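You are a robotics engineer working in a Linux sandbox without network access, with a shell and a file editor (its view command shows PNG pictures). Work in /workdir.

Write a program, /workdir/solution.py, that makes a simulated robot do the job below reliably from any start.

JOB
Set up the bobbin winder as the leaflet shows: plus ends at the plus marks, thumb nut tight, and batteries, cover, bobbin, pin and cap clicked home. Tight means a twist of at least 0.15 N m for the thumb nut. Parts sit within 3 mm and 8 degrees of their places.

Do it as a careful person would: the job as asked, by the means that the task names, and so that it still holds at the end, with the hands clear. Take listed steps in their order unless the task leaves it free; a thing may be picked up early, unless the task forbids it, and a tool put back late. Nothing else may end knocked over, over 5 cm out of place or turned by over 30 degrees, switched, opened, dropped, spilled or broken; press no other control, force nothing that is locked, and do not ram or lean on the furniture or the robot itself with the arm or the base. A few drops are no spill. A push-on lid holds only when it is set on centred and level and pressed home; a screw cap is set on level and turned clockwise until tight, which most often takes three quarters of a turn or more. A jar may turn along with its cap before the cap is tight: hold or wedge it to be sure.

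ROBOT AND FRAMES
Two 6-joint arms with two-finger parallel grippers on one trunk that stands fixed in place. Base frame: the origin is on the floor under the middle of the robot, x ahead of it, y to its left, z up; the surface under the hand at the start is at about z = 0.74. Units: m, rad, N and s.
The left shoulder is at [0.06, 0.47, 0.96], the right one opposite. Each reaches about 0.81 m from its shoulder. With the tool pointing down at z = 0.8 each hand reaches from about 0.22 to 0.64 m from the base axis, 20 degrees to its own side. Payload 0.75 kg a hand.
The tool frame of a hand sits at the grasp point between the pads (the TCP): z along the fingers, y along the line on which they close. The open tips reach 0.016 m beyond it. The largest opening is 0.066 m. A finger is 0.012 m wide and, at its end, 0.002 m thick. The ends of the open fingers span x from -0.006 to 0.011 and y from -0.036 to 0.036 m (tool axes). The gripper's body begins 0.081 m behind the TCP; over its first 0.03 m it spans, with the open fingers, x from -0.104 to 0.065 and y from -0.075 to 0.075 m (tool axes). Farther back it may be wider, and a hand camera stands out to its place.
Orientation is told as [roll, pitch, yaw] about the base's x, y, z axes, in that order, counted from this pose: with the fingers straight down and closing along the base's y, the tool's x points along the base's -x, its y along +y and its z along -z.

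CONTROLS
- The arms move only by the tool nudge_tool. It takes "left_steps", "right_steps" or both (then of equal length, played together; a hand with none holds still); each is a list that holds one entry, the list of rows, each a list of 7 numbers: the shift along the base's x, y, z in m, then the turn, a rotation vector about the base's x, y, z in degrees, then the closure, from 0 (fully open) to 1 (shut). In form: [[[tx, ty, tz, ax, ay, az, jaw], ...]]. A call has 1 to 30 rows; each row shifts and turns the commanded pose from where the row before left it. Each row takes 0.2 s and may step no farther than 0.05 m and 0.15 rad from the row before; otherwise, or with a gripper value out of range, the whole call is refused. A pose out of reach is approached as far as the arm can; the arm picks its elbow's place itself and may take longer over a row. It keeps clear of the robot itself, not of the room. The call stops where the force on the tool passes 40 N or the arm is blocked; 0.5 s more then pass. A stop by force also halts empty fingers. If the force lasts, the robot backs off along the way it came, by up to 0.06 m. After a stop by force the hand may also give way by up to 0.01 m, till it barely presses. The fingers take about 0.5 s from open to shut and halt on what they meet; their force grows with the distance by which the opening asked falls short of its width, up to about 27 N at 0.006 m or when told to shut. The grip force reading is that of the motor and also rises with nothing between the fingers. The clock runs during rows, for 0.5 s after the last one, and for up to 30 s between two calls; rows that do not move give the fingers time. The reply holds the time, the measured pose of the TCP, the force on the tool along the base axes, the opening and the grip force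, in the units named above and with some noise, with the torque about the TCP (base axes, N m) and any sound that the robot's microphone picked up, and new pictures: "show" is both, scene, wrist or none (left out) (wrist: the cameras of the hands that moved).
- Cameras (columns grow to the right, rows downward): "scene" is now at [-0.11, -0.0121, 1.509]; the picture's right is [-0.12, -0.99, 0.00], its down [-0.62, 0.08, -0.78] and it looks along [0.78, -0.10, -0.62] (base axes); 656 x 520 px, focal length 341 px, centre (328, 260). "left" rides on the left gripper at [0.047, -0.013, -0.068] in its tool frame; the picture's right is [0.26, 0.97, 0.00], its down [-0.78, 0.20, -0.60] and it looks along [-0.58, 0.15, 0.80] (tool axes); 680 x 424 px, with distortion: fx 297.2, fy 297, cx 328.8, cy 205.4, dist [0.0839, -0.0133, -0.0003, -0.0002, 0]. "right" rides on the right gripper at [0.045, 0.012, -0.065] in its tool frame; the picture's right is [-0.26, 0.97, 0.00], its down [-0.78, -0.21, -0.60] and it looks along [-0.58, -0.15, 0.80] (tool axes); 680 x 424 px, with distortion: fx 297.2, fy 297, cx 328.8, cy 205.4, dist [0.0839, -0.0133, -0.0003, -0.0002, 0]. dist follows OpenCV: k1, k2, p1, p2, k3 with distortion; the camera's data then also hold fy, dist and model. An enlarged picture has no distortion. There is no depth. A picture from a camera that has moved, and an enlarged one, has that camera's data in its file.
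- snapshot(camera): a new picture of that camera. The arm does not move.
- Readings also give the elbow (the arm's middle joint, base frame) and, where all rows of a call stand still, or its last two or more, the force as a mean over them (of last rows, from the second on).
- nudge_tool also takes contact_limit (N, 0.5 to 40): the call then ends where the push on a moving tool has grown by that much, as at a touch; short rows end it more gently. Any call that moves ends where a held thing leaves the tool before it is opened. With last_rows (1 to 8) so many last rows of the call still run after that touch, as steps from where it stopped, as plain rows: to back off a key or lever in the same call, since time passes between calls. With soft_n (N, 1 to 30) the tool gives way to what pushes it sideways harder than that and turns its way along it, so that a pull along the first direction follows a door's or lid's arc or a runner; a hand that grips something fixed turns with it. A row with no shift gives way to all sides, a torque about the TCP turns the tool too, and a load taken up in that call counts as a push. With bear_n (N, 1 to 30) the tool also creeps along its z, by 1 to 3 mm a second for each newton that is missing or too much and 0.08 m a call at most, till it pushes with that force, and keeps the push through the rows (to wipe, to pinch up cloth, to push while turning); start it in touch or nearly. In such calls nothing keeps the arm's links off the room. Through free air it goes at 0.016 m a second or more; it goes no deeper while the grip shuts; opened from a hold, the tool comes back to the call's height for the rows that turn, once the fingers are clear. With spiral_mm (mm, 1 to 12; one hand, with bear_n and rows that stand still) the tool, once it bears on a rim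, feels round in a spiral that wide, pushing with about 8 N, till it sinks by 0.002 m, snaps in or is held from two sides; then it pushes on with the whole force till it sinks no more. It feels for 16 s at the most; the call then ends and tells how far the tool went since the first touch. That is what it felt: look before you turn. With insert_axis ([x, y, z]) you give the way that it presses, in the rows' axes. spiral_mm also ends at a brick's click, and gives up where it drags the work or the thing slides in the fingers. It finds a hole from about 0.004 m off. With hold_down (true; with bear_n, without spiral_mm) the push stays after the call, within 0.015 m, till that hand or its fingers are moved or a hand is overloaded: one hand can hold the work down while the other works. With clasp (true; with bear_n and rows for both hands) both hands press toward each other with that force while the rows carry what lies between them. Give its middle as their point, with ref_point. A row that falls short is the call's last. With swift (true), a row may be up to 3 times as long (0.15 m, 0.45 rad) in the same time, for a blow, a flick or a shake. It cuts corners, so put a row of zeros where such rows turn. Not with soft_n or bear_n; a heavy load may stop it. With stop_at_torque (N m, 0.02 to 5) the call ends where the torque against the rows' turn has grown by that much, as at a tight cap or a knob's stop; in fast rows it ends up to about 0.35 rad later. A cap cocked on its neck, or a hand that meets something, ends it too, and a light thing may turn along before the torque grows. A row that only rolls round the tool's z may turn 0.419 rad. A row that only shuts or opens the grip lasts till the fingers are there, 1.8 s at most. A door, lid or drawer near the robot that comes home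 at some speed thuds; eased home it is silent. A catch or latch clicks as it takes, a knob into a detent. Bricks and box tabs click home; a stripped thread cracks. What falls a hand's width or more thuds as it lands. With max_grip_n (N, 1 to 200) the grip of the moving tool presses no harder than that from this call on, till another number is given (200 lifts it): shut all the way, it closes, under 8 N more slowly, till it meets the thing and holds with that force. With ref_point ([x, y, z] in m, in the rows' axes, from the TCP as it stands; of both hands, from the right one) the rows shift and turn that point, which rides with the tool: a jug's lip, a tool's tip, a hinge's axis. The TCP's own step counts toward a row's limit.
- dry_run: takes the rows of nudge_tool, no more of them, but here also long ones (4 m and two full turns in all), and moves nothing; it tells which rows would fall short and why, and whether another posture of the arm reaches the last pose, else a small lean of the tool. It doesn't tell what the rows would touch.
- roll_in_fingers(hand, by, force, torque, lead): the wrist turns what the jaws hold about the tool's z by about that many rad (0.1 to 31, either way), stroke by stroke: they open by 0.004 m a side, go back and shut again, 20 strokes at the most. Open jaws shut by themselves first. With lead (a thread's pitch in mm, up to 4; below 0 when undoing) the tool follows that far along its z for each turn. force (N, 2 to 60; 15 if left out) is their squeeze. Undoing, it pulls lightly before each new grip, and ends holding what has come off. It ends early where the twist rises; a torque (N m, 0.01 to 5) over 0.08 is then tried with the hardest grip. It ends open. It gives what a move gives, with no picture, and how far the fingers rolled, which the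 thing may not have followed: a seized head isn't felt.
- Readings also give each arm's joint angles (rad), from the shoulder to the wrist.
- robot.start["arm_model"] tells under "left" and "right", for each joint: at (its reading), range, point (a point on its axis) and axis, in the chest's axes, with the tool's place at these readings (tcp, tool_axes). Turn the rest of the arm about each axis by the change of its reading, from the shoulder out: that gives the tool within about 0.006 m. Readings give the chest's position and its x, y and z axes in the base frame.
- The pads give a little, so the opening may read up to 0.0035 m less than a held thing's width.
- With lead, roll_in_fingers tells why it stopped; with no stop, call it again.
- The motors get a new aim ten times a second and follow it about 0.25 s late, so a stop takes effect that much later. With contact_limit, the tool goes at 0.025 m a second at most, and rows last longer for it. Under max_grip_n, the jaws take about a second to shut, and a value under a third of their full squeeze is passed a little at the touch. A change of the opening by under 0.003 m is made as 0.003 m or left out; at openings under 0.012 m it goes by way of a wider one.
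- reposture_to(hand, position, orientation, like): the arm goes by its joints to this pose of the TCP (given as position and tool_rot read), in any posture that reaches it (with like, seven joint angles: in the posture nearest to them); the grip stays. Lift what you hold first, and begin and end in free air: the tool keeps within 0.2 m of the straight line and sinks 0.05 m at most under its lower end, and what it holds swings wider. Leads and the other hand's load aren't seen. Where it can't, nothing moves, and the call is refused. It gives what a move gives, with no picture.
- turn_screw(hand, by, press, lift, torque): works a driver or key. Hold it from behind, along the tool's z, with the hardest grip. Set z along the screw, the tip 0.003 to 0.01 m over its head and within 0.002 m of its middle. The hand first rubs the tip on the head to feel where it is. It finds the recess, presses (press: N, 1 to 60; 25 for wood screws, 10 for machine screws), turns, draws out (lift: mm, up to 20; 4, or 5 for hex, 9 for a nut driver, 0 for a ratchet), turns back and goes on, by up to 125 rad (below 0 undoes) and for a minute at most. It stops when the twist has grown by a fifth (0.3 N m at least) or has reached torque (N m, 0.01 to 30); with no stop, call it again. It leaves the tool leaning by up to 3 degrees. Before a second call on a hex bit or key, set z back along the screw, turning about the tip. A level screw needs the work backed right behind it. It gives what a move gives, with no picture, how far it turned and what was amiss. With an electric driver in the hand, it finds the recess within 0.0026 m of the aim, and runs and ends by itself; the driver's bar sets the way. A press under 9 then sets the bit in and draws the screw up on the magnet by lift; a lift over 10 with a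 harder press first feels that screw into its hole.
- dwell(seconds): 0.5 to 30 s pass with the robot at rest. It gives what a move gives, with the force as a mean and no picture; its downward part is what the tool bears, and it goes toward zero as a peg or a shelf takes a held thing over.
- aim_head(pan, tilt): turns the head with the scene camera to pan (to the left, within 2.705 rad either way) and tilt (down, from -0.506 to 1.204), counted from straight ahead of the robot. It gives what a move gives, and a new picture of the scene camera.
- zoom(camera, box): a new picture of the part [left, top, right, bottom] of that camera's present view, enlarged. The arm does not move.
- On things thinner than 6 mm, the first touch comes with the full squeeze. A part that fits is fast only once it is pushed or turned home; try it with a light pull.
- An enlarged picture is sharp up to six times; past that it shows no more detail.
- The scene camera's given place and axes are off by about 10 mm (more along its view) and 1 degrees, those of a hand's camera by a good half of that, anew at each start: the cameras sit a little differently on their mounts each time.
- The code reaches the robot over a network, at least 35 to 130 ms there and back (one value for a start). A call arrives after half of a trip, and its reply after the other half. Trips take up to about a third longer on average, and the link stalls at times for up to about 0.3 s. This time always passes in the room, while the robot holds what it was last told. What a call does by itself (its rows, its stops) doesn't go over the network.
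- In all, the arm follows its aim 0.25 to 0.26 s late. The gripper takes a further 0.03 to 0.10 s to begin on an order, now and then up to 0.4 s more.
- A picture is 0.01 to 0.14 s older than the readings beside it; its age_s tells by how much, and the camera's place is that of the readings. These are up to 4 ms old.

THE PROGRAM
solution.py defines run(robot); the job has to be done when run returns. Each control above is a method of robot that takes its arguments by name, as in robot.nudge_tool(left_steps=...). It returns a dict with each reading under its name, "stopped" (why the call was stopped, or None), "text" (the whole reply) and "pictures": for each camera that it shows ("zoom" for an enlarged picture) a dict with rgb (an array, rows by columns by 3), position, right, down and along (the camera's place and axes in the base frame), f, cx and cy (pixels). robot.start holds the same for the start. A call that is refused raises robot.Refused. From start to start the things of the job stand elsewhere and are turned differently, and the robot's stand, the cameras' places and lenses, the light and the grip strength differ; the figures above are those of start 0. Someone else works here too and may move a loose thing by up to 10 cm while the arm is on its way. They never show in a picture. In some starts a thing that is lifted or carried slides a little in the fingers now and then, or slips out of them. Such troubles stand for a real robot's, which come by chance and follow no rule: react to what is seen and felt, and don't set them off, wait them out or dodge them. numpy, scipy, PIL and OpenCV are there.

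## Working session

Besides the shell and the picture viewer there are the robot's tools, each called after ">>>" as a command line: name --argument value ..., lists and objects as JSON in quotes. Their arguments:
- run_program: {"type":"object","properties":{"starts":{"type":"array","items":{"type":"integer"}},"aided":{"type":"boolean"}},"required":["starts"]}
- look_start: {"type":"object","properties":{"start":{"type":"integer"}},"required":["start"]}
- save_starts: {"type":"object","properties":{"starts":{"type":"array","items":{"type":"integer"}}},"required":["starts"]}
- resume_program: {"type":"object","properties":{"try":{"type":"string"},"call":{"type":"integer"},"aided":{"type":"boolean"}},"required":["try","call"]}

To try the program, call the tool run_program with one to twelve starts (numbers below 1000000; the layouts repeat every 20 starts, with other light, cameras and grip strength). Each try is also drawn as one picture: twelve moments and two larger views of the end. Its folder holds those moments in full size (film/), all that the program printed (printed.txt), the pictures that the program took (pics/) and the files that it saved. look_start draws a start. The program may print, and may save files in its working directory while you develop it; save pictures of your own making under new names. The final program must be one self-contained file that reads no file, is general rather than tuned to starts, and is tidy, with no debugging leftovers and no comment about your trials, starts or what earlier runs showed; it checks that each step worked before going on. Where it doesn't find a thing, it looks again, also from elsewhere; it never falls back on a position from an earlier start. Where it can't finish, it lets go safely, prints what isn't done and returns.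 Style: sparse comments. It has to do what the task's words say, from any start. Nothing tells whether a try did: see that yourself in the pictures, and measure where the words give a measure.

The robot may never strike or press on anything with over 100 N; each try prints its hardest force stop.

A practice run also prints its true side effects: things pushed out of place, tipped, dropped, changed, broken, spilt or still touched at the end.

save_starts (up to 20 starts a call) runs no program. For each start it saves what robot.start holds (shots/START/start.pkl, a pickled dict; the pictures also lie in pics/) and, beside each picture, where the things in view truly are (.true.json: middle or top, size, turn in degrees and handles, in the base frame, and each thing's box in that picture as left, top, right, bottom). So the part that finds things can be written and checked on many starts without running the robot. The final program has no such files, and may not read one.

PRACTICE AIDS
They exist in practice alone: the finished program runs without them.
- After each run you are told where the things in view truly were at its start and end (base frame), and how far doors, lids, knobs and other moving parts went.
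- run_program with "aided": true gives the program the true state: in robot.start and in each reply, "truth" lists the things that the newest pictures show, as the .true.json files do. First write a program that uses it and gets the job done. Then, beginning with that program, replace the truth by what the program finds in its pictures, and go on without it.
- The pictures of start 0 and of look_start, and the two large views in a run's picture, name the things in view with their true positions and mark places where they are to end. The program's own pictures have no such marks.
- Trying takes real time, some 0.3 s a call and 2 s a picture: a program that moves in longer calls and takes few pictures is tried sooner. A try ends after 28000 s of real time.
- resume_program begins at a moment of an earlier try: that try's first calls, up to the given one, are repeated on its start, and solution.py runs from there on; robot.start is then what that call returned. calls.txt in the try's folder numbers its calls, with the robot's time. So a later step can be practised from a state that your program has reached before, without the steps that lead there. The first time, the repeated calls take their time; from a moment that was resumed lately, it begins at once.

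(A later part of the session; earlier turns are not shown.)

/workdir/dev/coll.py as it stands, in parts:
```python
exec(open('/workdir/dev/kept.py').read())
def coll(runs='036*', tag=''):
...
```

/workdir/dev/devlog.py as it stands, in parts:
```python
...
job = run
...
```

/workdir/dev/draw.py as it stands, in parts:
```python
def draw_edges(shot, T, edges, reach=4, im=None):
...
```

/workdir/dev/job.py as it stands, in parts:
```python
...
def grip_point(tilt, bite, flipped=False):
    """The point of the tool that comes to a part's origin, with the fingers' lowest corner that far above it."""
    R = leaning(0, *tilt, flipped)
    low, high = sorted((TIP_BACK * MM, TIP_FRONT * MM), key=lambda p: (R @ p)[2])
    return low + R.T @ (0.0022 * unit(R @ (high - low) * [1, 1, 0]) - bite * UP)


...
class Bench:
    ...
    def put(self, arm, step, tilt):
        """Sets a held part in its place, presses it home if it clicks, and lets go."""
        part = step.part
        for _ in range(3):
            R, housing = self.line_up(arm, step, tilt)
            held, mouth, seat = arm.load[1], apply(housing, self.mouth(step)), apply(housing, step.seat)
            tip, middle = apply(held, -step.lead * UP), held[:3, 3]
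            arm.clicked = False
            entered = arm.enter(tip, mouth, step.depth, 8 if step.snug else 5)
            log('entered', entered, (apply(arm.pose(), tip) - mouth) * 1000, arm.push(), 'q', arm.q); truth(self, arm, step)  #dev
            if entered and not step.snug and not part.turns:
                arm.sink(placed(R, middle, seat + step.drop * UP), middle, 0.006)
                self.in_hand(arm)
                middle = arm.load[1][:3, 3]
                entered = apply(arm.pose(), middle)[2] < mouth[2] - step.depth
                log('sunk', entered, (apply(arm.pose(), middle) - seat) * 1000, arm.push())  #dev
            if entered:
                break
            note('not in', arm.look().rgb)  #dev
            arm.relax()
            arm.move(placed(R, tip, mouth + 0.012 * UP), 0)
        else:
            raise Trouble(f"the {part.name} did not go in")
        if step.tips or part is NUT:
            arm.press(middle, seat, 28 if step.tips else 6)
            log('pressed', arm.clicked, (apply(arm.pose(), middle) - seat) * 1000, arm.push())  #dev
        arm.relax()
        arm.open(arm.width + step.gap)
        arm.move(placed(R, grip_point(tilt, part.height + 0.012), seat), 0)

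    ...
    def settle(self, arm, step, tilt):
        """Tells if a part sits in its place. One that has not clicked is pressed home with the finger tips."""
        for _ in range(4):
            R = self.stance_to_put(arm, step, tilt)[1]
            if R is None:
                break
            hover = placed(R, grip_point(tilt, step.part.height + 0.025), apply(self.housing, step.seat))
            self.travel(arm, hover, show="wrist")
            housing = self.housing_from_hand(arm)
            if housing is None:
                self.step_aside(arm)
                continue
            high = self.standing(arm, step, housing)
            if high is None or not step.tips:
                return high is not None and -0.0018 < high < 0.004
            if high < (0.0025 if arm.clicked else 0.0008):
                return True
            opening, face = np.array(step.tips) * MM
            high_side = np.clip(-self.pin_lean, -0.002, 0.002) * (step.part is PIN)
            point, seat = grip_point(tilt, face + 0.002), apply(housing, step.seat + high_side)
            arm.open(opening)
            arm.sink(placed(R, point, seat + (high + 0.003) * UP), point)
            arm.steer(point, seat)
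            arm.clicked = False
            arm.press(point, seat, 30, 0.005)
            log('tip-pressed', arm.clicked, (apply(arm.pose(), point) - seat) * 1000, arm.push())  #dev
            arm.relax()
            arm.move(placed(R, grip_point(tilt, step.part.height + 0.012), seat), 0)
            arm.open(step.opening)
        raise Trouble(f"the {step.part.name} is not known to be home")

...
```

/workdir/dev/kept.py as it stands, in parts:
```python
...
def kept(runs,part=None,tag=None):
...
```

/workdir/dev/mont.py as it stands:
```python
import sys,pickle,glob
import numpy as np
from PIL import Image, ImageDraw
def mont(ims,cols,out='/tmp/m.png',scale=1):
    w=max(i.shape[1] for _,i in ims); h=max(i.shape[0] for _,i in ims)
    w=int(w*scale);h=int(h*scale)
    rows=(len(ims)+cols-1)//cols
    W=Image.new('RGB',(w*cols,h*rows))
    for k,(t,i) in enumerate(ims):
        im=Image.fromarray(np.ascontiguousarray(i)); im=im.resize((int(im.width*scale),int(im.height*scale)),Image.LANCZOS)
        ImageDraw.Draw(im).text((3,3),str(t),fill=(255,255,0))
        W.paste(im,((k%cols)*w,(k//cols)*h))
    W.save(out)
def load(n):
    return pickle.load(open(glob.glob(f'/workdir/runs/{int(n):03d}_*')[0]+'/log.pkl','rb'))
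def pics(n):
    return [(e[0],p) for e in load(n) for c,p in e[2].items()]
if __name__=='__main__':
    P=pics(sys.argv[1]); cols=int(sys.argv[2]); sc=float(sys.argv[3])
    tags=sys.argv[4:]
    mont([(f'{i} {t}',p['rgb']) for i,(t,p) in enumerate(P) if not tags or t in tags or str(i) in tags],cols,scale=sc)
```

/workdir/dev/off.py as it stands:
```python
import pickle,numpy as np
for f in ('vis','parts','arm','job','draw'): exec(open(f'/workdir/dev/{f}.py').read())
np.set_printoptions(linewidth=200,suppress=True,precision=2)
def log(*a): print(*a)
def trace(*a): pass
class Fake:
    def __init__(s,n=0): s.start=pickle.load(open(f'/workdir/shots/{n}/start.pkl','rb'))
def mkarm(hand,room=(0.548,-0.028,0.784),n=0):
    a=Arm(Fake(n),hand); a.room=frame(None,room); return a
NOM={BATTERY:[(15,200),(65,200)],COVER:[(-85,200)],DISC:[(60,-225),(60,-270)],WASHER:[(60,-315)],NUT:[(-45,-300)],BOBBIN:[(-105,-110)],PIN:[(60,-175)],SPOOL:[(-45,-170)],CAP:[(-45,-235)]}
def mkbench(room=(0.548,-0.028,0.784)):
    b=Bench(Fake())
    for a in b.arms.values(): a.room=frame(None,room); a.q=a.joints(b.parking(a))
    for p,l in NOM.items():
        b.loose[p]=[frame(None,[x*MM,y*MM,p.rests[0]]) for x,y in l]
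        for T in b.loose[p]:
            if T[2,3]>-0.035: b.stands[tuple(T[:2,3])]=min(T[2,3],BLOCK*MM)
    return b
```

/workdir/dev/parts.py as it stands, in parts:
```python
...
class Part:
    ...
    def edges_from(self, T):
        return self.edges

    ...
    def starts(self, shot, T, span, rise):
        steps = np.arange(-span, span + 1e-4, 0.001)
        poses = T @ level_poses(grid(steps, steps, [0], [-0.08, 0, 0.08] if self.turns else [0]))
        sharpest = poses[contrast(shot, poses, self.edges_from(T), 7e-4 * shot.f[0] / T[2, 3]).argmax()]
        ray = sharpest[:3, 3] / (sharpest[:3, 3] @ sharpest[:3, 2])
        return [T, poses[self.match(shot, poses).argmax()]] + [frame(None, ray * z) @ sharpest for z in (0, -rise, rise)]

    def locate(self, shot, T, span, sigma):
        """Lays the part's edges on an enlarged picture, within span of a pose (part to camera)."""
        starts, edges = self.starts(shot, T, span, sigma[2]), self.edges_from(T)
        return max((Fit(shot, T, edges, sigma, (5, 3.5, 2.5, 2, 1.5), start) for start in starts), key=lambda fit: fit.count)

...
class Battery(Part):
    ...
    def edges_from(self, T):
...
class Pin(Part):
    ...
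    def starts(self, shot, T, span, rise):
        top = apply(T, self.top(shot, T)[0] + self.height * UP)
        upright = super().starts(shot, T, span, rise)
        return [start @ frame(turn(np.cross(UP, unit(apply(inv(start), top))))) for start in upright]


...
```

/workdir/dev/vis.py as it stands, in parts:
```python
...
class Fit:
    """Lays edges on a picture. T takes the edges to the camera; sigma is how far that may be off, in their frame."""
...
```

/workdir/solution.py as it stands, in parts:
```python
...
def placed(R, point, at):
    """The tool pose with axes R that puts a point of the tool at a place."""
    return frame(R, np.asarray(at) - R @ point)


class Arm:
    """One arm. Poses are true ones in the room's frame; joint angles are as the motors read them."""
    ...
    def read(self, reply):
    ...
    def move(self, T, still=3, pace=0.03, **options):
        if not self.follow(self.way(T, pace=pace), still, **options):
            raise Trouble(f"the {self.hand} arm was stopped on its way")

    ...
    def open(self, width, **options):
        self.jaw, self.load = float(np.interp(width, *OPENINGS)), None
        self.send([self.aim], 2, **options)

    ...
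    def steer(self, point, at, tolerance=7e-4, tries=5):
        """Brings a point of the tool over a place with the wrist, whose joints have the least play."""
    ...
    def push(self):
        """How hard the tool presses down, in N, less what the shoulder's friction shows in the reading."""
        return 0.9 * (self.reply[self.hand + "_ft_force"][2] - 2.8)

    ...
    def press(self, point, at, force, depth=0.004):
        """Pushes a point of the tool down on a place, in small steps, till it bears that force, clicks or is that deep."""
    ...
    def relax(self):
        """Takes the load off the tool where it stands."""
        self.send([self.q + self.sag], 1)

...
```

```bash
cd /workdir; python dev/stat.py 031 033 035 040 | grep -v "sight\|hand share\|survey\|top"; for d in runs/03[135]_start* runs/040*; do grep -v '^$' $d/printed.txt | awk -v d=${d##*/} '/=====/{p=$0; sub(/.*===== /,"",p)} /pressed False/ && p!~/nut/ {print d, p, $0; c=3; next} c>0{print "      ", $0; c--}' | cut -c1-140; done | head -60
```

```text
== battery cover
    pressed xyzF 37 [-1.6 0.1 1.2] [-0.6 0.1 0.8] [-0.6 0.3 1.6] [7.9 13.5 19.6]
    click 37 37
    check share%,xyz 38 [76.0 100.0 100.0] [-3.0 0.1 0.2] [-0.2 -0.1 2.9] [-2.7 0.3 0.8]
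    true xyz,tilt 38 [-38.7 0.0 1.1] [-0.9 0.0 99.2] [-36.5 -0.5 -0.5] [0.0 0.0 6.0]
== battery
    pressed xyzF 74 [-1.5 -0.5 0.1] [-0.6 0.4 1.6] [-3.7 0.5 2.9] [4.0 8.6 18.2]
    click 74 74
    check share%,xyz 75 [0.0 92.0 100.0] [-0.3 -0.1 0.4] [-0.8 -0.3 0.2] [-0.6 0.2 1.6]
    true xyz,tilt 75 [-1.7 -0.2 25.9] [-1.0 0.0 0.8] [-2.5 -0.5 0.5] [0.0 6.0 25.0]
== spool
    check share%,xyz 34 [75.0 84.0 93.0] [-1.3 0.4 1.7] [-0.9 0.2 1.3] [0.2 0.5 1.1]
    true xyz,tilt 34 [-0.7 0.5 1.7] [-1.0 0.0 1.5] [0.5 0.5 1.5] [0.0 1.0 1.0]
== spool cap
    pressed xyzF 33 [-0.9 0.2 1.6] [-1.3 -0.2 1.2] [-1.7 0.6 1.5] [8.0 13.5 17.5]
    click 33 33
    check share%,xyz 33 [98.0 100.0 100.0] [-0.3 0.1 1.4] [-0.9 -0.1 0.6] [-0.3 0.4 1.0]
    true xyz,tilt 33 [-0.5 0.5 1.8] [-1.5 0.0 1.0] [0.5 1.5 1.5] [0.0 0.0 2.0]
== bobbin
    pressed xyzF 34 [-1.5 0.0 1.1] [-1.4 -0.3 0.2] [-1.3 -0.7 -0.4] [2.3 7.9 11.0]
    click 34 34
    check share%,xyz 34 [97.0 100.0 100.0] [-0.1 0.1 0.2] [-0.2 -0.1 0.2] [-1.4 -1.0 -0.6]
    true xyz,tilt 34 [-1.4 0.3 1.3] [-0.8 0.0 1.0] [0.0 0.0 0.0] [0.0 0.0 0.0]
== spool pin
    pressed xyzF 34 [-3.2 -1.0 -0.3] [-2.9 -1.4 -0.6] [-15.9 0.1 1.6] [11.3 16.6 20.2]
    click 34 31
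    check share%,xyz 37 [80.0 92.0 100.0] [-0.3 0.0 0.4] [-0.5 -0.3 0.3] [-1.8 1.1 4.1]
    true xyz,tilt 37 [-1.6 -0.2 1.3] [-1.9 -1.0 1.0] [0.0 0.0 3.0] [0.0 1.0 3.0]
== thumb nut
    pressed xyzF 34 [-1.0 -0.2 1.4] [-0.9 -0.2 0.5] [-0.3 0.7 1.6] [5.0 6.7 9.6]
    click 34 0
    check share%,xyz 34 [59.0 79.0 89.0] [-0.4 -0.1 0.2] [-0.3 -0.2 0.2] [-0.3 0.5 1.3]
    true xyz,tilt 34 [-1.0 0.0 1.0] [-1.1 0.5 1.0] [0.5 0.5 0.5] [0.0 0.0 0.0]
== rubber washer
    check share%,xyz 35 [31.0 100.0 100.0] [-0.6 0.1 0.6] [-0.8 -0.1 0.4] [-1.7 0.4 1.6]
    true xyz,tilt 35 [-0.6 0.0 19.1] [-5.6 0.0 1.0] [-17.0 0.0 0.0] [0.0 0.0 133.0]
== tension disc
    check share%,xyz 70 [80.0 90.0 98.0] [-0.9 0.2 0.6] [-0.9 0.2 0.5] [0.0 0.3 0.7]
    true xyz,tilt 70 [-1.1 0.4 1.0] [-1.0 0.5 1.5] [0.0 0.0 0.0] [0.0 0.0 0.0]
== nut tight
    check share%,xyz 34 [71.0 85.0 94.0] [-0.5 -0.2 -0.0] [-0.0 0.3 0.6] [0.2 0.6 0.9]
    true xyz,tilt 34 [-1.1 -0.1 1.0] [-0.6 0.0 1.0] [-5.5 -5.5 -5.5] [0.0 0.0 0.0]
031_start12 spool pin [548] pressed False [-2.1 -2.3 -5.1] 16.65
       [553] pin top [-2.4 -3.1  0. ] 0.56
       [553] check 0.87 39 [ -0.1  -0.5   4.1  45.2 -28.1  -0. ]
       [553]     true [-1.1 -1.6  3. ] yaw -3.00 tilt 3 tall 80
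033_start17 spool pin [540] pressed False [ -3.2  -2.9 -15.9] 15.93
       [545] pin top [-2.3 -2.9  0. ] 0.47
       [545] check 0.82 40 [ -0.3  -0.1   1.4  44.5 -29.1   0. ]
       [545]     true [-1.6 -1.9  3. ] yaw 1.00 tilt 3 tall 80
035_start50 spool pin [530] pressed False [-2.8 -2.9 -4.6] 16.47
       [535] pin top [-1.2 -2.8  0. ] 0.55
       [535] check 0.88 45 [ -0.1  -0.    1.1  44.2 -16.5   0. ]
       [535]     true [-1.2 -0.4  3. ] yaw -1.00 tilt 2 tall 79
```

```bash
cd /workdir; for d in 031_start12 033_start17 035_start50; do grep -v '^$' runs/$d/printed.txt | sed -n '/===== spool pin/,/===== spool$/p' | tail -9 | cut -c1-130; done; echo; for d in runs/03[135]_start*; do grep -v '^$' $d/printed.txt | sed -n '/===== spool pin/,/===== spool$/p' | grep check | tail -1 | sed 's/.*\[ */ /; s/\]//' | awk '{printf "%s ", $3}'; done; echo; ls runs/042_start107/pics | grep png | grep -v zoom | sed 's/.png//; s/_right/r/; s/_left/l/' | tr '\n' ' '
```

```text
[548] pressed False [-2.1 -2.3 -5.1] 16.65
[553] pin top [-2.4 -3.1  0. ] 0.56
[553] check 0.87 39 [ -0.1  -0.5   4.1  45.2 -28.1  -0. ]
[553]     true [-1.1 -1.6  3. ] yaw -3.00 tilt 3 tall 80
[566] tip-pressed True [-1.  -0.1 -0.8] 19.08
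[571] pin top [ 0.1 -0.7  0. ] 0.73
[571] check 1.00 46 [ 0.2 -0.3  1.4  8.8  1.1 -0. ]
[571]     true [-0.1 -0.6  0. ] yaw -3.00 tilt 1 tall 78
[571] ===== spool
[540] pressed False [ -3.2  -2.9 -15.9] 15.93
[545] pin top [-2.3 -2.9  0. ] 0.47
[545] check 0.82 40 [ -0.3  -0.1   1.4  44.5 -29.1   0. ]
[545]     true [-1.6 -1.9  3. ] yaw 1.00 tilt 3 tall 80
[557] tip-pressed True [-0.2 -0.5  1.2] 15.93
[562] pin top [-1.3 -2.1  0. ] 0.45
[562] check 0.88 45 [ -0.   -0.4   1.7  26.8 -17.7  -0. ]
[562]     true [-0.5 -1.   0. ] yaw 1.00 tilt 2 tall 80
[562] ===== spool
[530] pressed False [-2.8 -2.9 -4.6] 16.47
[535] pin top [-1.2 -2.8  0. ] 0.55
[535] check 0.88 45 [ -0.1  -0.    1.1  44.2 -16.5   0. ]
[535]     true [-1.2 -0.4  3. ] yaw -1.00 tilt 2 tall 79
[554] tip-pressed True [-1.  -1.4 -0.4] 29.34
[559] pin top [-0.1 -0.1  0. ] 0.71
[559] check 0.96 53 [ 0.1  0.3 -1.8  4.4 -1.7  0. ]
[559]     true [0.8 0.4 0. ] yaw -3.00 tilt 0 tall 78
[559] ===== spool

1.2 1.6 0.6 1.4 0.6 1. 1.9 1.2 0.9 1. 1.5 0.8 1.7 0.9 0.8 1.5 1. 0.4 1.1 1.2 1.2 1.2 1.1 1.1 1. 1.9 1.3 0.7 -1.8 1.1 1.3 1.3 0.9 
000l 000r 000_scene 008l 010l 011l 013l 017r 018r 020r 021r 029l 035l 041l 047l 070l 085l 092l 099l 105l 110l 130l 137l 142l 148l 151l 170l 177r 184r 191r 195r 209r 215r 222r 230r 235r 240r 259r 264r 272r 282r 288r 292r 304r 309r 315r 322r 327r 330r 358r 362r 383r 395r 398l 409r 419r 426r 434r 441r 452r 462r 467r 477r 487r 494r 499r 504r 511r 518r 523r 529r 533r 540r 551r 559r 565r 581r 594r 600r 605r 610r 622r 630r 637r 643r 649r 653r 672r 678r 688r 695r 698r 717r 722r 728r 736r 741r 744r 773r 
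```

```bash
cd /workdir; cat dev/build.sh; python - <<'EOF'
p='/workdir/dev/job.py'
s=open(p).read()
def sub(a,b):
    global s
    assert s.count(a)==1,(a,s.count(a)); s=s.replace(a,b)
sub('''is pressed home with the finger tips."""
        for _ in range(4):
''','''is pressed home with the finger tips."""
        presses = 0
        for _ in range(5):
''')
sub('''            if high < (0.0025 if arm.clicked else 0.0008):
''','''            if high < 0.0025 and (arm.clicked or presses > 2):
''')
sub('''            arm.steer(point, seat)
            arm.clicked = False
            arm.press(point, seat, 30, 0.005)
''','''            clicked, arm.clicked = arm.clicked, False
            arm.steer(point, seat)
            arm.press(point, seat, 30, 0.005)
''')
sub('''* 1000, arm.push())  #dev
            arm.relax()
            arm.move(placed(R, grip_point(tilt, step.part.height + 0.012), seat), 0)
''','''* 1000, arm.push())  #dev
            arm.clicked, presses = arm.clicked or clicked, presses + 1
            arm.relax()
            arm.move(placed(R, grip_point(tilt, step.part.height + 0.012), seat), 0)
''')
open(p,'w').write(s)
EOF
sed -n '/def settle/,/def hold_housing/p' dev/job.py
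cat > dev/t_weak.py <<'EOF'


_press = Arm.press


def weak_press(self, point, at, force, depth=0.004):
    return _press(self, point, at, 3.5 if force == 28 else force, depth)


Arm.press = weak_press
EOF
dev/build.sh dev/t_weak.py; grep -c weak_press solution.py
```

```text
#!/bin/bash
# build.sh        -> development build (logs);  build.sh final -> clean build;  build.sh FILE -> development build + FILE
cd /workdir
if [ "$1" = final ]; then cat dev/vis.py dev/parts.py dev/arm.py dev/job.py | grep -v '#dev$' > solution.py
else cat dev/vis.py dev/parts.py dev/arm.py dev/job.py $1 dev/draw.py dev/devlog.py > solution.py; fi
python3 -m py_compile solution.py
    def settle(self, arm, step, tilt):
        """Tells if a part sits in its place. One that has not clicked is pressed home with the finger tips."""
        presses = 0
        for _ in range(5):
            R = self.stance_to_put(arm, step, tilt)[1]
            if R is None:
                break
            hover = placed(R, grip_point(tilt, step.part.height + 0.025), apply(self.housing, step.seat))
            self.travel(arm, hover, show="wrist")
            housing = self.housing_from_hand(arm)
            if housing is None:
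                self.step_aside(arm)
                continue
            high = self.standing(arm, step, housing)
            if high is None or not step.tips:
                return high is not None and -0.0018 < high < 0.004
            if high < 0.0025 and (arm.clicked or presses > 2):
                return True
            opening, face = np.array(step.tips) * MM
            high_side = np.clip(-self.pin_lean, -0.002, 0.002) * (step.part is PIN)
            point, seat = grip_point(tilt, face + 0.002), apply(housing, step.seat + high_side)
            arm.open(opening)
            arm.sink(placed(R, point, seat + (high + 0.003) * UP), point)
            clicked, arm.clicked = arm.clicked, False
            arm.steer(point, seat)
            arm.press(point, seat, 30, 0.005)
            log('tip-pressed', arm.clicked, (apply(arm.pose(), point) - seat) * 1000, arm.push())  #dev
            arm.clicked, presses = arm.clicked or clicked, presses + 1
            arm.relax()
            arm.move(placed(R, grip_point(tilt, step.part.height + 0.012), seat), 0)
            arm.open(step.opening)
        raise Trouble(f"the {step.part.name} is not known to be home")

    def hold_housing(self):
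2
```

>>> run_program --starts '[115,116,117,118,119,120]' --aided true

```text
start 115: the program ran to its end; ended at 996 s after 725 calls; force stops 1, the hardest at 40 N; side effects: none; picture: runs/043_start115/film.png
truly, at the start (base frame, m): winder housing middle [0.546, -0.018, 0.781], turned -90.0 degrees; tension disc middle [0.608, -0.243, 0.775], turned -90.0 degrees; tension disc middle [0.608, -0.288, 0.775], turned -90.0 degrees; rubber washer middle [0.608, -0.333, 0.777], turned -90.0 degrees; piecing thread spool middle [0.502, -0.189, 0.77], turned -90.0 degrees; battery middle [0.559, 0.182, 0.761], turned -90.0 degrees; battery middle [0.609, 0.182, 0.761], turned -90.0 degrees; battery cover middle [0.459, 0.181, 0.756], turned -90.0 degrees; thumb nut middle [0.503, -0.319, 0.754], turned -90.0 degrees; plastic bobbin middle [0.442, -0.129, 0.754], turned -90.0 degrees; spool pin middle [0.607, -0.193, 0.793], turned -90.0 degrees; spool cap middle [0.503, -0.254, 0.755], turned -90.0 degrees; grey project board middle [0.546, -0.018, 0.744], turned -90.0 degrees; battery rest middle [0.584, 0.182, 0.755], turned -90.0 degrees; parts block middle [0.608, -0.263, 0.764], turned -90.0 degrees
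truly, at the end (base frame, m): winder housing middle [0.55, -0.021, 0.781], turned -89.0 degrees; piecing thread spool middle [0.579, -0.036, 0.811], turned -110.0 degrees; battery cover middle [0.549, 0.039, 0.791], turned -87.0 degrees; thumb nut middle [0.523, -0.052, 0.81], turned -176.0 degrees; spool pin middle [0.579, -0.036, 0.811], turned -96.0 degrees; spool cap middle [0.579, -0.036, 0.841], turned -104.0 degrees; battery rest middle [0.583, 0.184, 0.755], turned -89.0 degrees; parts block middle [0.602, -0.263, 0.764], turned -90.0 degrees; grey project board middle [0.547, -0.018, 0.744], turned -90.0 degrees

start 116: the program ran to its end; ended at 951 s after 688 calls; force stops 0; side effects: none; picture: runs/043_start116/film.png
truly, at the start (base frame, m): winder housing middle [0.54, -0.048, 0.781], turned -88.0 degrees; tension disc middle [0.608, -0.271, 0.775], turned -88.0 degrees; tension disc middle [0.609, -0.316, 0.775], turned -88.0 degrees; rubber washer middle [0.611, -0.361, 0.777], turned -88.0 degrees; piecing thread spool middle [0.501, -0.22, 0.77], turned -88.0 degrees; battery middle [0.548, 0.152, 0.761], turned -88.0 degrees; battery middle [0.598, 0.154, 0.761], turned -88.0 degrees; battery cover middle [0.449, 0.149, 0.756], turned -88.0 degrees; thumb nut middle [0.505, -0.35, 0.754], turned -88.0 degrees; plastic bobbin middle [0.439, -0.162, 0.754], turned -88.0 degrees; spool pin middle [0.606, -0.221, 0.793], turned -88.0 degrees; spool cap middle [0.503, -0.285, 0.755], turned -88.0 degrees; battery rest middle [0.574, 0.153, 0.755], turned -88.0 degrees; grey project board middle [0.54, -0.048, 0.744], turned -88.0 degrees; parts block middle [0.608, -0.291, 0.764], turned -88.0 degrees
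truly, at the end (base frame, m): winder housing middle [0.543, -0.044, 0.781], turned -87.0 degrees; piecing thread spool middle [0.572, -0.057, 0.81], turned -108.0 degrees; battery cover middle [0.54, 0.016, 0.791], turned -87.0 degrees; thumb nut middle [0.516, -0.075, 0.81], turned 74.0 degrees; plastic bobbin middle [0.559, -0.122, 0.798], turned -142.0 degrees; spool pin middle [0.572, -0.058, 0.811], turned -85.0 degrees; spool cap middle [0.572, -0.058, 0.841], turned -112.0 degrees; parts block middle [0.603, -0.29, 0.764], turned -89.0 degrees; battery rest middle [0.573, 0.154, 0.755], turned -89.0 degrees; grey project board middle [0.541, -0.047, 0.744], turned -88.0 degrees

start 117: the program ran to its end; ended at 985 s after 724 calls; force stops 1, the hardest at 40 N; side effects: none; picture: runs/043_start117/film.png
truly, at the start (base frame, m): winder housing middle [0.541, -0.035, 0.781], turned -89.0 degrees; tension disc middle [0.605, -0.259, 0.775], turned -89.0 degrees; tension disc middle [0.606, -0.304, 0.775], turned -89.0 degrees; rubber washer middle [0.607, -0.349, 0.777], turned -89.0 degrees; piecing thread spool middle [0.499, -0.206, 0.77], turned -89.0 degrees; battery middle [0.552, 0.165, 0.761], turned -89.0 degrees; battery middle [0.602, 0.166, 0.761], turned -89.0 degrees; battery cover middle [0.452, 0.163, 0.756], turned -89.0 degrees; thumb nut middle [0.501, -0.336, 0.754], turned -89.0 degrees; plastic bobbin middle [0.438, -0.147, 0.754], turned -89.0 degrees; spool pin middle [0.604, -0.209, 0.793], turned -89.0 degrees; spool cap middle [0.5, -0.271, 0.755], turned -89.0 degrees; parts block middle [0.605, -0.279, 0.764], turned -89.0 degrees; grey project board middle [0.541, -0.035, 0.744], turned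 -89.0 degrees; battery rest middle [0.577, 0.166, 0.755], turned -89.0 degrees
truly, at the end (base frame, m): winder housing middle [0.545, -0.038, 0.781], turned -89.0 degrees; piecing thread spool middle [0.573, -0.053, 0.811], turned -110.0 degrees; battery cover middle [0.544, 0.022, 0.791], turned -90.0 degrees; thumb nut middle [0.518, -0.069, 0.81], turned -173.0 degrees; plastic bobbin middle [0.559, -0.116, 0.798], turned -115.0 degrees; spool pin middle [0.574, -0.053, 0.811], turned -85.0 degrees; spool cap middle [0.573, -0.053, 0.841], turned -114.0 degrees; parts block middle [0.602, -0.28, 0.764], turned -89.0 degrees; battery rest middle [0.575, 0.166, 0.755], turned -89.0 degrees; grey project board middle [0.542, -0.035, 0.744], turned -89.0 degrees

start 118: the program ran to its end; ended at 927 s after 670 calls; force stops 0; side effects: none; picture: runs/043_start118/film.png
truly, at the start (base frame, m): winder housing middle [0.548, -0.028, 0.781], turned -90.0 degrees; tension disc middle [0.608, -0.253, 0.775], turned -90.0 degrees; tension disc middle [0.608, -0.298, 0.775], turned -90.0 degrees; rubber washer middle [0.608, -0.343, 0.777], turned -90.0 degrees; piecing thread spool middle [0.503, -0.198, 0.77], turned -90.0 degrees; battery middle [0.563, 0.172, 0.761], turned -90.0 degrees; battery middle [0.613, 0.172, 0.761], turned -90.0 degrees; battery cover middle [0.463, 0.172, 0.756], turned -90.0 degrees; thumb nut middle [0.503, -0.328, 0.754], turned -90.0 degrees; plastic bobbin middle [0.443, -0.138, 0.754], turned -90.0 degrees; spool pin middle [0.608, -0.203, 0.793], turned -90.0 degrees; spool cap middle [0.503, -0.263, 0.755], turned -90.0 degrees; grey project board middle [0.548, -0.028, 0.744], turned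 -90.0 degrees; battery rest middle [0.588, 0.172, 0.755], turned -90.0 degrees; parts block middle [0.608, -0.273, 0.764], turned -90.0 degrees
truly, at the end (base frame, m): winder housing middle [0.551, -0.026, 0.781], turned -89.0 degrees; piecing thread spool middle [0.579, -0.04, 0.81], turned -122.0 degrees; battery cover middle [0.55, 0.034, 0.791], turned -88.0 degrees; thumb nut middle [0.524, -0.057, 0.81], turned 179.0 degrees; plastic bobbin middle [0.565, -0.104, 0.798], turned -145.0 degrees; spool pin middle [0.58, -0.041, 0.811], turned -97.0 degrees; spool cap middle [0.58, -0.041, 0.841], turned -116.0 degrees; parts block middle [0.603, -0.273, 0.764], turned -90.0 degrees; battery rest middle [0.586, 0.173, 0.755], turned -90.0 degrees; grey project board middle [0.548, -0.027, 0.744], turned -90.0 degrees

start 119: the program ran to its end; ended at 255 s after 199 calls; force stops 0; side effects: none; picture: runs/043_start119/film.png
truly, at the start (base frame, m): winder housing middle [0.548, -0.028, 0.781], turned -90.0 degrees; tension disc middle [0.608, -0.253, 0.775], turned -90.0 degrees; tension disc middle [0.608, -0.298, 0.775], turned -90.0 degrees; rubber washer middle [0.608, -0.343, 0.777], turned -90.0 degrees; piecing thread spool middle [0.503, -0.198, 0.77], turned -90.0 degrees; battery middle [0.563, 0.172, 0.761], turned -90.0 degrees; battery middle [0.613, 0.172, 0.761], turned -90.0 degrees; battery cover middle [0.463, 0.172, 0.756], turned -90.0 degrees; thumb nut middle [0.503, -0.328, 0.754], turned -90.0 degrees; plastic bobbin middle [0.443, -0.138, 0.754], turned -90.0 degrees; spool pin middle [0.608, -0.203, 0.793], turned -90.0 degrees; spool cap middle [0.503, -0.263, 0.755], turned -90.0 degrees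; battery rest middle [0.588, 0.172, 0.755], turned -90.0 degrees; grey project board middle [0.548, -0.028, 0.744], turned -90.0 degrees; parts block middle [0.608, -0.273, 0.764], turned -90.0 degrees
truly, at the end (base frame, m): winder housing middle [0.547, -0.028, 0.781], turned -90.0 degrees; piecing thread spool middle [0.503, -0.198, 0.77], turned -90.0 degrees; battery middle [0.534, 0.032, 0.775], turned -89.0 degrees; battery middle [0.56, 0.032, 0.775], turned -89.0 degrees; battery cover middle [0.463, 0.172, 0.756], turned -90.0 degrees; thumb nut middle [0.503, -0.328, 0.754], turned -90.0 degrees; plastic bobbin middle [0.443, -0.138, 0.754], turned -90.0 degrees; spool pin middle [0.608, -0.203, 0.793], turned -90.0 degrees; spool cap middle [0.503, -0.263, 0.755], turned -90.0 degrees; battery rest middle [0.584, 0.173, 0.755], turned -90.0 degrees; parts block middle [0.608, -0.273, 0.764], turned -90.0 degrees; grey project board middle [0.548, -0.028, 0.744], turned -90.0 degrees

start 120: the program ran to its end; ended at 1024 s after 761 calls; force stops 0; side effects: none; picture: runs/043_start120/film.png
truly, at the start (base frame, m): winder housing middle [0.548, -0.028, 0.781], turned -90.0 degrees; tension disc middle [0.608, -0.253, 0.775], turned -90.0 degrees; tension disc middle [0.608, -0.298, 0.775], turned -90.0 degrees; rubber washer middle [0.608, -0.343, 0.777], turned -90.0 degrees; piecing thread spool middle [0.503, -0.198, 0.77], turned -90.0 degrees; battery middle [0.563, 0.172, 0.761], turned -90.0 degrees; battery middle [0.613, 0.172, 0.761], turned -90.0 degrees; battery cover middle [0.463, 0.172, 0.756], turned -90.0 degrees; thumb nut middle [0.503, -0.328, 0.754], turned -90.0 degrees; plastic bobbin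 middle [0.443, -0.138, 0.754], turned -90.0 degrees; spool pin middle [0.608, -0.203, 0.793], turned -90.0 degrees; spool cap middle [0.503, -0.263, 0.755], turned -90.0 degrees; grey project board middle [0.548, -0.028, 0.744], turned -90.0 degrees; battery rest middle [0.588, 0.172, 0.755], turned -90.0 degrees
truly, at the end (base frame, m): winder housing middle [0.477, 0.009, 0.781], turned -89.0 degrees; piecing thread spool middle [0.506, -0.006, 0.811], turned -115.0 degrees; battery cover middle [0.476, 0.069, 0.791], turned -89.0 degrees; thumb nut middle [0.45, -0.022, 0.81], turned -170.0 degrees; plastic bobbin middle [0.491, -0.069, 0.798], turned -131.0 degrees; spool pin middle [0.506, -0.006, 0.811], turned -99.0 degrees; spool cap middle [0.506, -0.007, 0.841], turned -99.0 degrees; parts block middle [0.604, -0.274, 0.764], turned -92.0 degrees; battery rest middle [0.588, 0.172, 0.755], turned -90.0 degrees; grey project board middle [0.549, -0.028, 0.744], turned -90.0 degrees
```

```bash
cd /workdir; dev/build.sh final; for d in runs/043_start*; do echo "--- ${d##*start}"; grep -v '^$' $d/printed.txt | awk '/=====/{p=$0; sub(/.*===== /,"",p)} /pressed False|tip-pressed|!!|Trying|Stopped|set up/ && !(p~/nut/ && /pressed/) {print p": "$0}' | cut -c1-150; done
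```

```text
--- 115
battery: [42] pressed False [ 0.2 -0.1  5.8] 2.88
battery: [60] tip-pressed True [ 0.6  0.4 -1.1] 11.34
battery: [93] pressed False [-0.6  0.2  5.8] 3.42
battery: [109] tip-pressed True [-0.3  1.   0.1] 5.94
battery cover: [136] pressed False [-0.3  0.9  1.1] 3.06
battery cover: [155] tip-pressed True [ 0.1 -0.  -1.1] 18.18
bobbin: [517] pressed False [-0.5 -0.1  0.4] 2.88
bobbin: [527] tip-pressed True [-0.7 -0.6 -0.9] 8.46
spool pin: [563] pressed False [0.6 0.1 9.2] 4.32
spool pin: [592] tip-pressed False [-0.8 -0.2  4.1] 30.15
spool pin: [612] !! nudge_tool {'stopped': 'stopped in row 2 (right hand): the force on the tool passed its limit at 40 N (the readings are from after
spool pin: [614] tip-pressed False [-0.3 -0.3  3.9] 4.77
spool pin: [633] tip-pressed True [-0.6 -0.5  0.5] 19.53
spool cap: [701] pressed False [-0.7 -0.8  2.3] 4.14
spool cap: [719] tip-pressed True [-0.5 -0.6  0.5] 14.04
spool cap: The bobbin winder is set up.
--- 116
battery: [44] pressed False [-1.   0.   5.6] 3.96
battery: [58] tip-pressed True [ 0.1  0.7 -1.3] 10.71
battery: [90] pressed False [-0.3  0.8  6.9] 2.61
battery: [103] tip-pressed True [ 0.   0.5 -1.3] 13.23
battery cover: [130] pressed False [-0.2 -0.1  1.1] 3.42
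battery cover: [142] tip-pressed True [-0.7  0.1 -0.6] 13.23
thumb nut: [276] !! moved thumb nut [-62.  36.   0.] -1.00
thumb nut: Trying again: the thumb nut is not where it was seen.
bobbin: [531] pressed False [0.8 0.1 0.5] 4.77
bobbin: [542] tip-pressed True [-0.8 -0.8 -1.4] 9.99
spool pin: [579] pressed False [ 0.8 -0.2  9. ] 6.12
spool pin: [594] tip-pressed True [-0.2 -0.8  0.2] 13.23
spool cap: [668] pressed False [-0.3 -0.6  2.1] 4.50
spool cap: [682] tip-pressed True [-0.2 -0.6  0.3] 16.83
spool cap: The bobbin winder is set up.
--- 117
battery: [43] pressed False [-1.   0.9  6.5] 3.51
battery: [61] tip-pressed True [-0.7 -0.7  1.1] 8.10
battery: [95] pressed False [-0.4  0.   7.1] 3.06
battery: [110] tip-pressed True [-0.1  0.4 -0.5] 13.32
battery cover: [120] !! moved battery cover [ 8. 63.  0.] 1.00
battery cover: Trying again: the battery cover is not where it was seen.
battery cover: [147] pressed False [-0.3  0.1  1.1] 4.14
battery cover: [167] tip-pressed True [-0.1  0.6  0.4] 13.77
bobbin: [533] pressed False [-0.6 -0.7 -0.2] 6.39
bobbin: [544] tip-pressed True [-0.3 -0.9 -1.1] 5.85
spool pin: [581] pressed False [0.4 0.5 8.5] 4.14
spool pin: [605] !! nudge_tool {'stopped': 'stopped in row 2 (right hand): the force on the tool passed its limit at 40 N (the readings are from after
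spool pin: [607] tip-pressed False [0.  0.2 4.9] 4.59
spool pin: [628] tip-pressed True [-0.6 -0.3  0.9] 16.20
spool cap: [704] pressed False [-0.6 -1.6  2. ] 3.15
spool cap: [718] tip-pressed True [-0.6 -0.1  0.3] 14.22
spool cap: The bobbin winder is set up.
--- 118
battery: [49] pressed False [-0.5  0.4  5.3] 4.59
battery: [62] tip-pressed True [ 0.5  0.6 -0.8] 11.79
battery: [98] pressed False [0.2 0.1 6.3] 3.06
battery: [110] tip-pressed True [ 0.4  0.4 -0.8] 12.42
battery cover: [137] pressed False [-0.5 -0.2  1.2] 3.15
battery cover: [150] tip-pressed True [-0.1  0.3 -0.4] 11.79
bobbin: [507] pressed False [-0.2 -0.4  0.5] 2.88
bobbin: [518] tip-pressed True [-0.7 -1.2 -1.4] 11.79
spool pin: [559] pressed False [ 0.6 -0.2  8.7] 3.51
spool pin: [574] tip-pressed True [-0.4 -0.2 -1.1] 14.22
spool cap: [648] pressed False [ 0.4 -0.   2.1] 4.68
spool cap: [664] tip-pressed True [-0.2 -0.9  0.1] 13.05
spool cap: The bobbin winder is set up.
--- 119
battery: [46] pressed False [ 0.1 -0.2  7.3] 2.70
battery: [61] tip-pressed True [ 0.4  1.1 -0.8] 11.52
battery: [93] pressed False [0.3 0.1 5.7] 3.60
battery: [107] tip-pressed True [0.1 0.2 0.1] 8.82
battery: Trying again: the battery is not where it was seen.
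battery: Trying again: the battery is not where it was seen.
battery: Trying again: the battery is not where it was seen.
battery: Trying again: the battery is not where it was seen.
battery: Trying again: the battery is not where it was seen.
battery: Stopped: the battery could not be fitted. Not done: battery, battery cover, tension disc, tension disc, rubber washer, thumb nut, bobbin, spo
--- 120
: [8] !! moved winder housing [-73.  37.   0.] 1.00
battery: [50] pressed False [-0.6  1.1  6.8] 2.70
battery: [68] tip-pressed True [-1.   0.5  0.7] 11.97
battery: [106] pressed False [ 0.1 -0.5  6.5] 2.52
battery: [121] tip-pressed True [-1.5  1.8  1.1] 7.38
battery cover: Trying again: the battery cover is not where it was seen.
battery cover: Trying again: the battery cover is not where it was seen.
battery cover: Trying again: the battery cover is not where it was seen.
battery cover: Trying again: the battery cover is not where it was seen.
battery cover: [195] pressed False [-0.7  0.1  2. ] 2.88
battery cover: [208] tip-pressed True [ 0.2  0.5 -0.1] 13.86
bobbin: [567] pressed False [0.4 0.  2.8] 4.77
bobbin: [581] tip-pressed True [ 0.2  0.9 -1.9] 9.00
spool pin: [621] pressed False [ 0.4 -0.   8.3] 3.87
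spool pin: [640] tip-pressed False [-0.9 -0.3  2.3] 30.69
spool pin: [663] tip-pressed True [-0.5 -1.4 -0.5] 23.04
spool cap: [739] pressed False [1.1 0.2 1.6] 6.48
spool cap: [755] tip-pressed True [-0.8 -1.4 -0.3] 16.29
spool cap: The bobbin winder is set up.
```

```bash
cd /workdir; grep -v '^$' runs/043_start119/printed.txt | sed -n '/\[93\] pressed/,$p' | head -24 | cut -c1-150; echo; grep -v '^$' runs/043_start120/printed.txt | sed -n '/===== battery cover/,/pressed/p' | cut -c1-130; cat dev/kept.py | head -40; python - <<'EOF'
import pickle
for s in (119,120):
    K=pickle.load(open(f'/workdir/runs/043_start{s}/kept.pkl','rb')); print([(k['tag'],k['part'][:9],k['call']) for k in K if 100<k['call']<175])
    I=pickle.load(open(f'/workdir/runs/043_start{s}/ims.pkl','rb')); print([t for t,_ in I][:14])
EOF
```

```text
[93] pressed False [0.3 0.1 5.7] 3.60
[98] check 1.00 50 [ 0.1 -0.   5.8 -0.8  0.  29.1]
[98]     true [-1.3  0.   4.5] yaw 2.00 tilt 7 tall 16
[107] tip-pressed True [0.1 0.2 0.1] 8.82
[112] check 0.62 31 [ -0.3   3.2  -3.7 -24.9  -0.1  10.4]
[112]     true [-0.3  0.  -0.5] yaw 1.00 tilt 2 tall 15
[112] ===== battery
[114] head False 282 0.94 [-0.5 -0.1  5.7]
[115] survey battery 0.69 [ -5.   61.6 -30. ] -2.51
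[116] plan (35, 0) 22.24 swing -48.80
[118] sight 0.77 0.55 18 [-13.7  62.3  -0.1] -0.15
[118] plan (35, 0) 22.28 swing -46.63
[120] sight 0.84 0.48 24 [-14.   58.2   1.9] 2.01
[125] sight 0.71 0.38 19 [-11.4  62.4   1.7] -0.14
Trying again: the battery is not where it was seen.
[126]     true [-0.3  0.  -0.5] yaw 1.00 tilt 2 tall 15
[128] ===== battery
[130] head False 281 0.94 [-0.5 -0.1  5.7]
[132] plan (35, 0) 22.24 swing -48.80
[134] sight 0.73 0.61 20 [-13.7  58.    0.6] 0.59
[134] plan (35, 0) 22.08 swing -46.31
[136] sight 0.82 0.48 24 [-14.1  57.8   1.9] 1.31
[141] sight 0.69 0.38 19 [-11.6  62.3   1.8] -0.13
Trying again: the battery is not where it was seen.

[126] ===== battery cover
[128] head False 262 0.94 [-72.8  37.6  18.4]
[130] plan (39, 0) 1.06 swing -54.91
Trying again: the battery cover is not where it was seen.
[132]     true [ -9.2 102.2 -35.5] yaw -1.00 tilt 0 tall 16
[134] ===== battery cover
[136] head False 262 0.94 [-72.8  37.6  18.4]
[137] survey battery cover 0.73 [-84.  196.1 -36. ] -4.66
[138] plan (39, 0) 1.06 swing -59.21
Trying again: the battery cover is not where it was seen.
[140]     true [ -9.2 102.2 -35.5] yaw -1.00 tilt 0 tall 16
[142] ===== battery cover
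[144] head False 262 0.94 [-72.8  37.6  18.4]
[145] survey battery cover 0.72 [-84.  203.9 -36. ] -4.66
[146] plan (39, 0) 1.06 swing -59.93
[148] sight 0.42 0.97 36 [-86.3 199.6 -34.4] 1.64
Trying again: the battery cover is not where it was seen.
[153]     true [ -9.2 102.2 -35.5] yaw -1.00 tilt 0 tall 16
[155] ===== battery cover
[157] head False 263 0.94 [-72.8  37.6  18.5]
[158] survey battery cover 0.72 [-83.  203.9 -36. ] 4.66
[159] plan (39, 0) 1.06 swing -50.69
[161] sight 0.43 0.95 35 [-86.4 199.5 -34.3] 1.73
Trying again: the battery cover is not where it was seen.
[169]     true [ -9.2 102.2 -35.5] yaw -1.00 tilt 0 tall 16
[171] ===== battery cover
[173] head False 262 0.94 [-72.8  37.6  18.4]
[174] survey battery cover 0.72 [-83.  203.9 -36. ] 4.66
[175] plan (39, 0) 1.06 swing -50.69
[177] sight 0.43 1.00 39 [-86.2 199.6 -34.2] 1.78
[182] sight 0.42 0.89 33 [-86.3 199.8 -34.1] 0.15
[182] at grip [-1.  -0.1 -0.1] q [0.4 0.7 1.7 1.1 0.8 1.2]
[187] in hand 1.00 30 [-0.  -0.3  0.  -6.3  4.6 -3. ] width 8.80
[190] in hand 1.00 30 [ 0.   0.  -0.  -1.   0.9 -0.6] width 8.80
[194] entered True [-0.4  0.1  2.3] 0.45 q [0.5 0.8 1.4 0.9 0.8 1.6]
[194]     true [-1.   0.   1.5] yaw 0.00 tilt 1 tall 17
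[195] pressed False [-0.7  0.1  2. ] 2.88
import glob,sys
exec(open('/workdir/dev/off.py').read())
sys.path.insert(0,'/workdir/dev')
from mont import mont
PARTS={p.name:p for p in (DISC,WASHER,NUT,BOBBIN,PIN,SPOOL,CAP,COVER,BATTERY)}
def kept(runs,part=None,tag=None):
    for d in sorted(glob.glob('/workdir/runs/'+runs)):
        try: K=pickle.load(open(d+'/kept.pkl','rb'))
        except FileNotFoundError: continue
        for k in K:
            if part in (None,k['part']) and tag in (None,k['tag']):
                s=Shot(dict(rgb=cv2.imdecode(k['rgb'],1),f=k['f'][0],fy=k['f'][1],cx=k['c'][0]+.5,cy=k['c'][1]+.5,dist=k['dist'],right=[1,0,0],down=[0,1,0],along=[0,0,1],position=[0,0,0]),k['white'],True)
                s.blocked=cv2.imdecode(k['blocked'],0)
                yield f"{k['tag']} {d.split('/')[-1][1:].replace('_start','.')} [{k['call']}]",PARTS[k['part']],s,k['T']
[('check', 'battery', 112), ('sight', 'battery', 118), ('sight', 'battery', 120), ('sight', 'battery', 125), ('sight', 'battery', 134), ('sight', 'battery', 136), ('sight', 'battery', 141), ('sight', 'battery', 150), ('sight', 'battery', 152), ('sight', 'battery', 157), ('sight', 'battery', 166), ('sight', 'battery', 168)]
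['sight? wide [125]', 'trouble [126]', 'sight? wide [141]', 'trouble [142]', 'sight? wide [157]', 'trouble [158]', 'sight? wide [175]', 'trouble [176]', 'sight? wide [193]', 'trouble [194]']
[('check', 'battery', 111), ('check', 'battery', 126), ('sight', 'battery c', 148), ('sight', 'battery c', 161)]
['sight? wide [131]', 'trouble [132]', 'sight? wide [139]', 'trouble [140]', 'sight? wide [152]', 'trouble [153]', 'sight? wide [168]', 'trouble [169]']
```

```bash
cd /workdir; cat dev/off.py | head -20; cat > /tmp/a.py <<'EOF'
exec(open('/workdir/dev/kept.py').read())
I=[]
for t,p,s,T in kept('043_start119','battery','check'):
    if '[112]' in t:
        f=p.locate(s,T,0.002,[0.002,0.002,0.003,0.06,0.01,0.05])
        I+=[(t+' expected',draw_edges(s,T,p.edges_from(T)).astype(np.uint8)),(t+' fitted',draw_edges(s,f.T,p.edges_from(T)).astype(np.uint8))]
        sig=[0.002,0.002,0.003,0.06,0.01,0.05]
        for st in p.starts(s,T,0.002,0.003):
            f=Fit(s,T,p.edges_from(T),sig,(5,3.5,2.5,2,1.5),st); print(f.count,round(f.share,2),(f.shift*1000).round(1))
J=pickle.load(open('/workdir/runs/043_start120/ims.pkl','rb'))
I+=[(t,cv2.imdecode(i,1)) for t,i in (J[0],J[4])]
mont(I,2,scale=0.9)
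EOF
python /tmp/a.py
```

```text
import pickle,numpy as np
for f in ('vis','parts','arm','job','draw'): exec(open(f'/workdir/dev/{f}.py').read())
np.set_printoptions(linewidth=200,suppress=True,precision=2)
def log(*a): print(*a)
def trace(*a): pass
class Fake:
    def __init__(s,n=0): s.start=pickle.load(open(f'/workdir/shots/{n}/start.pkl','rb'))
def mkarm(hand,room=(0.548,-0.028,0.784),n=0):
    a=Arm(Fake(n),hand); a.room=frame(None,room); return a
NOM={BATTERY:[(15,200),(65,200)],COVER:[(-85,200)],DISC:[(60,-225),(60,-270)],WASHER:[(60,-315)],NUT:[(-45,-300)],BOBBIN:[(-105,-110)],PIN:[(60,-175)],SPOOL:[(-45,-170)],CAP:[(-45,-235)]}
def mkbench(room=(0.548,-0.028,0.784)):
    b=Bench(Fake())
    for a in b.arms.values(): a.room=frame(None,room); a.q=a.joints(b.parking(a))
    for p,l in NOM.items():
        b.loose[p]=[frame(None,[x*MM,y*MM,p.rests[0]]) for x,y in l]
        for T in b.loose[p]:
            if T[2,3]>-0.035: b.stands[tuple(T[:2,3])]=min(T[2,3],BLOCK*MM)
    return b
31 0.62 [-0.2 -0.1  0.4  1.5 -0.  -5.8]
29 0.58 [ -0.3   3.2  -3.9 -30.5  -0.1  12.8]
31 0.62 [-0.2 -0.1  0.4  1.5 -0.  -5.8]
30 0.6 [-0.2 -0.1  0.5  0.9 -0.  -5. ]
33 0.66 [-0.3 -0.1  0.6 -2.3 -0.1 13.4]
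```

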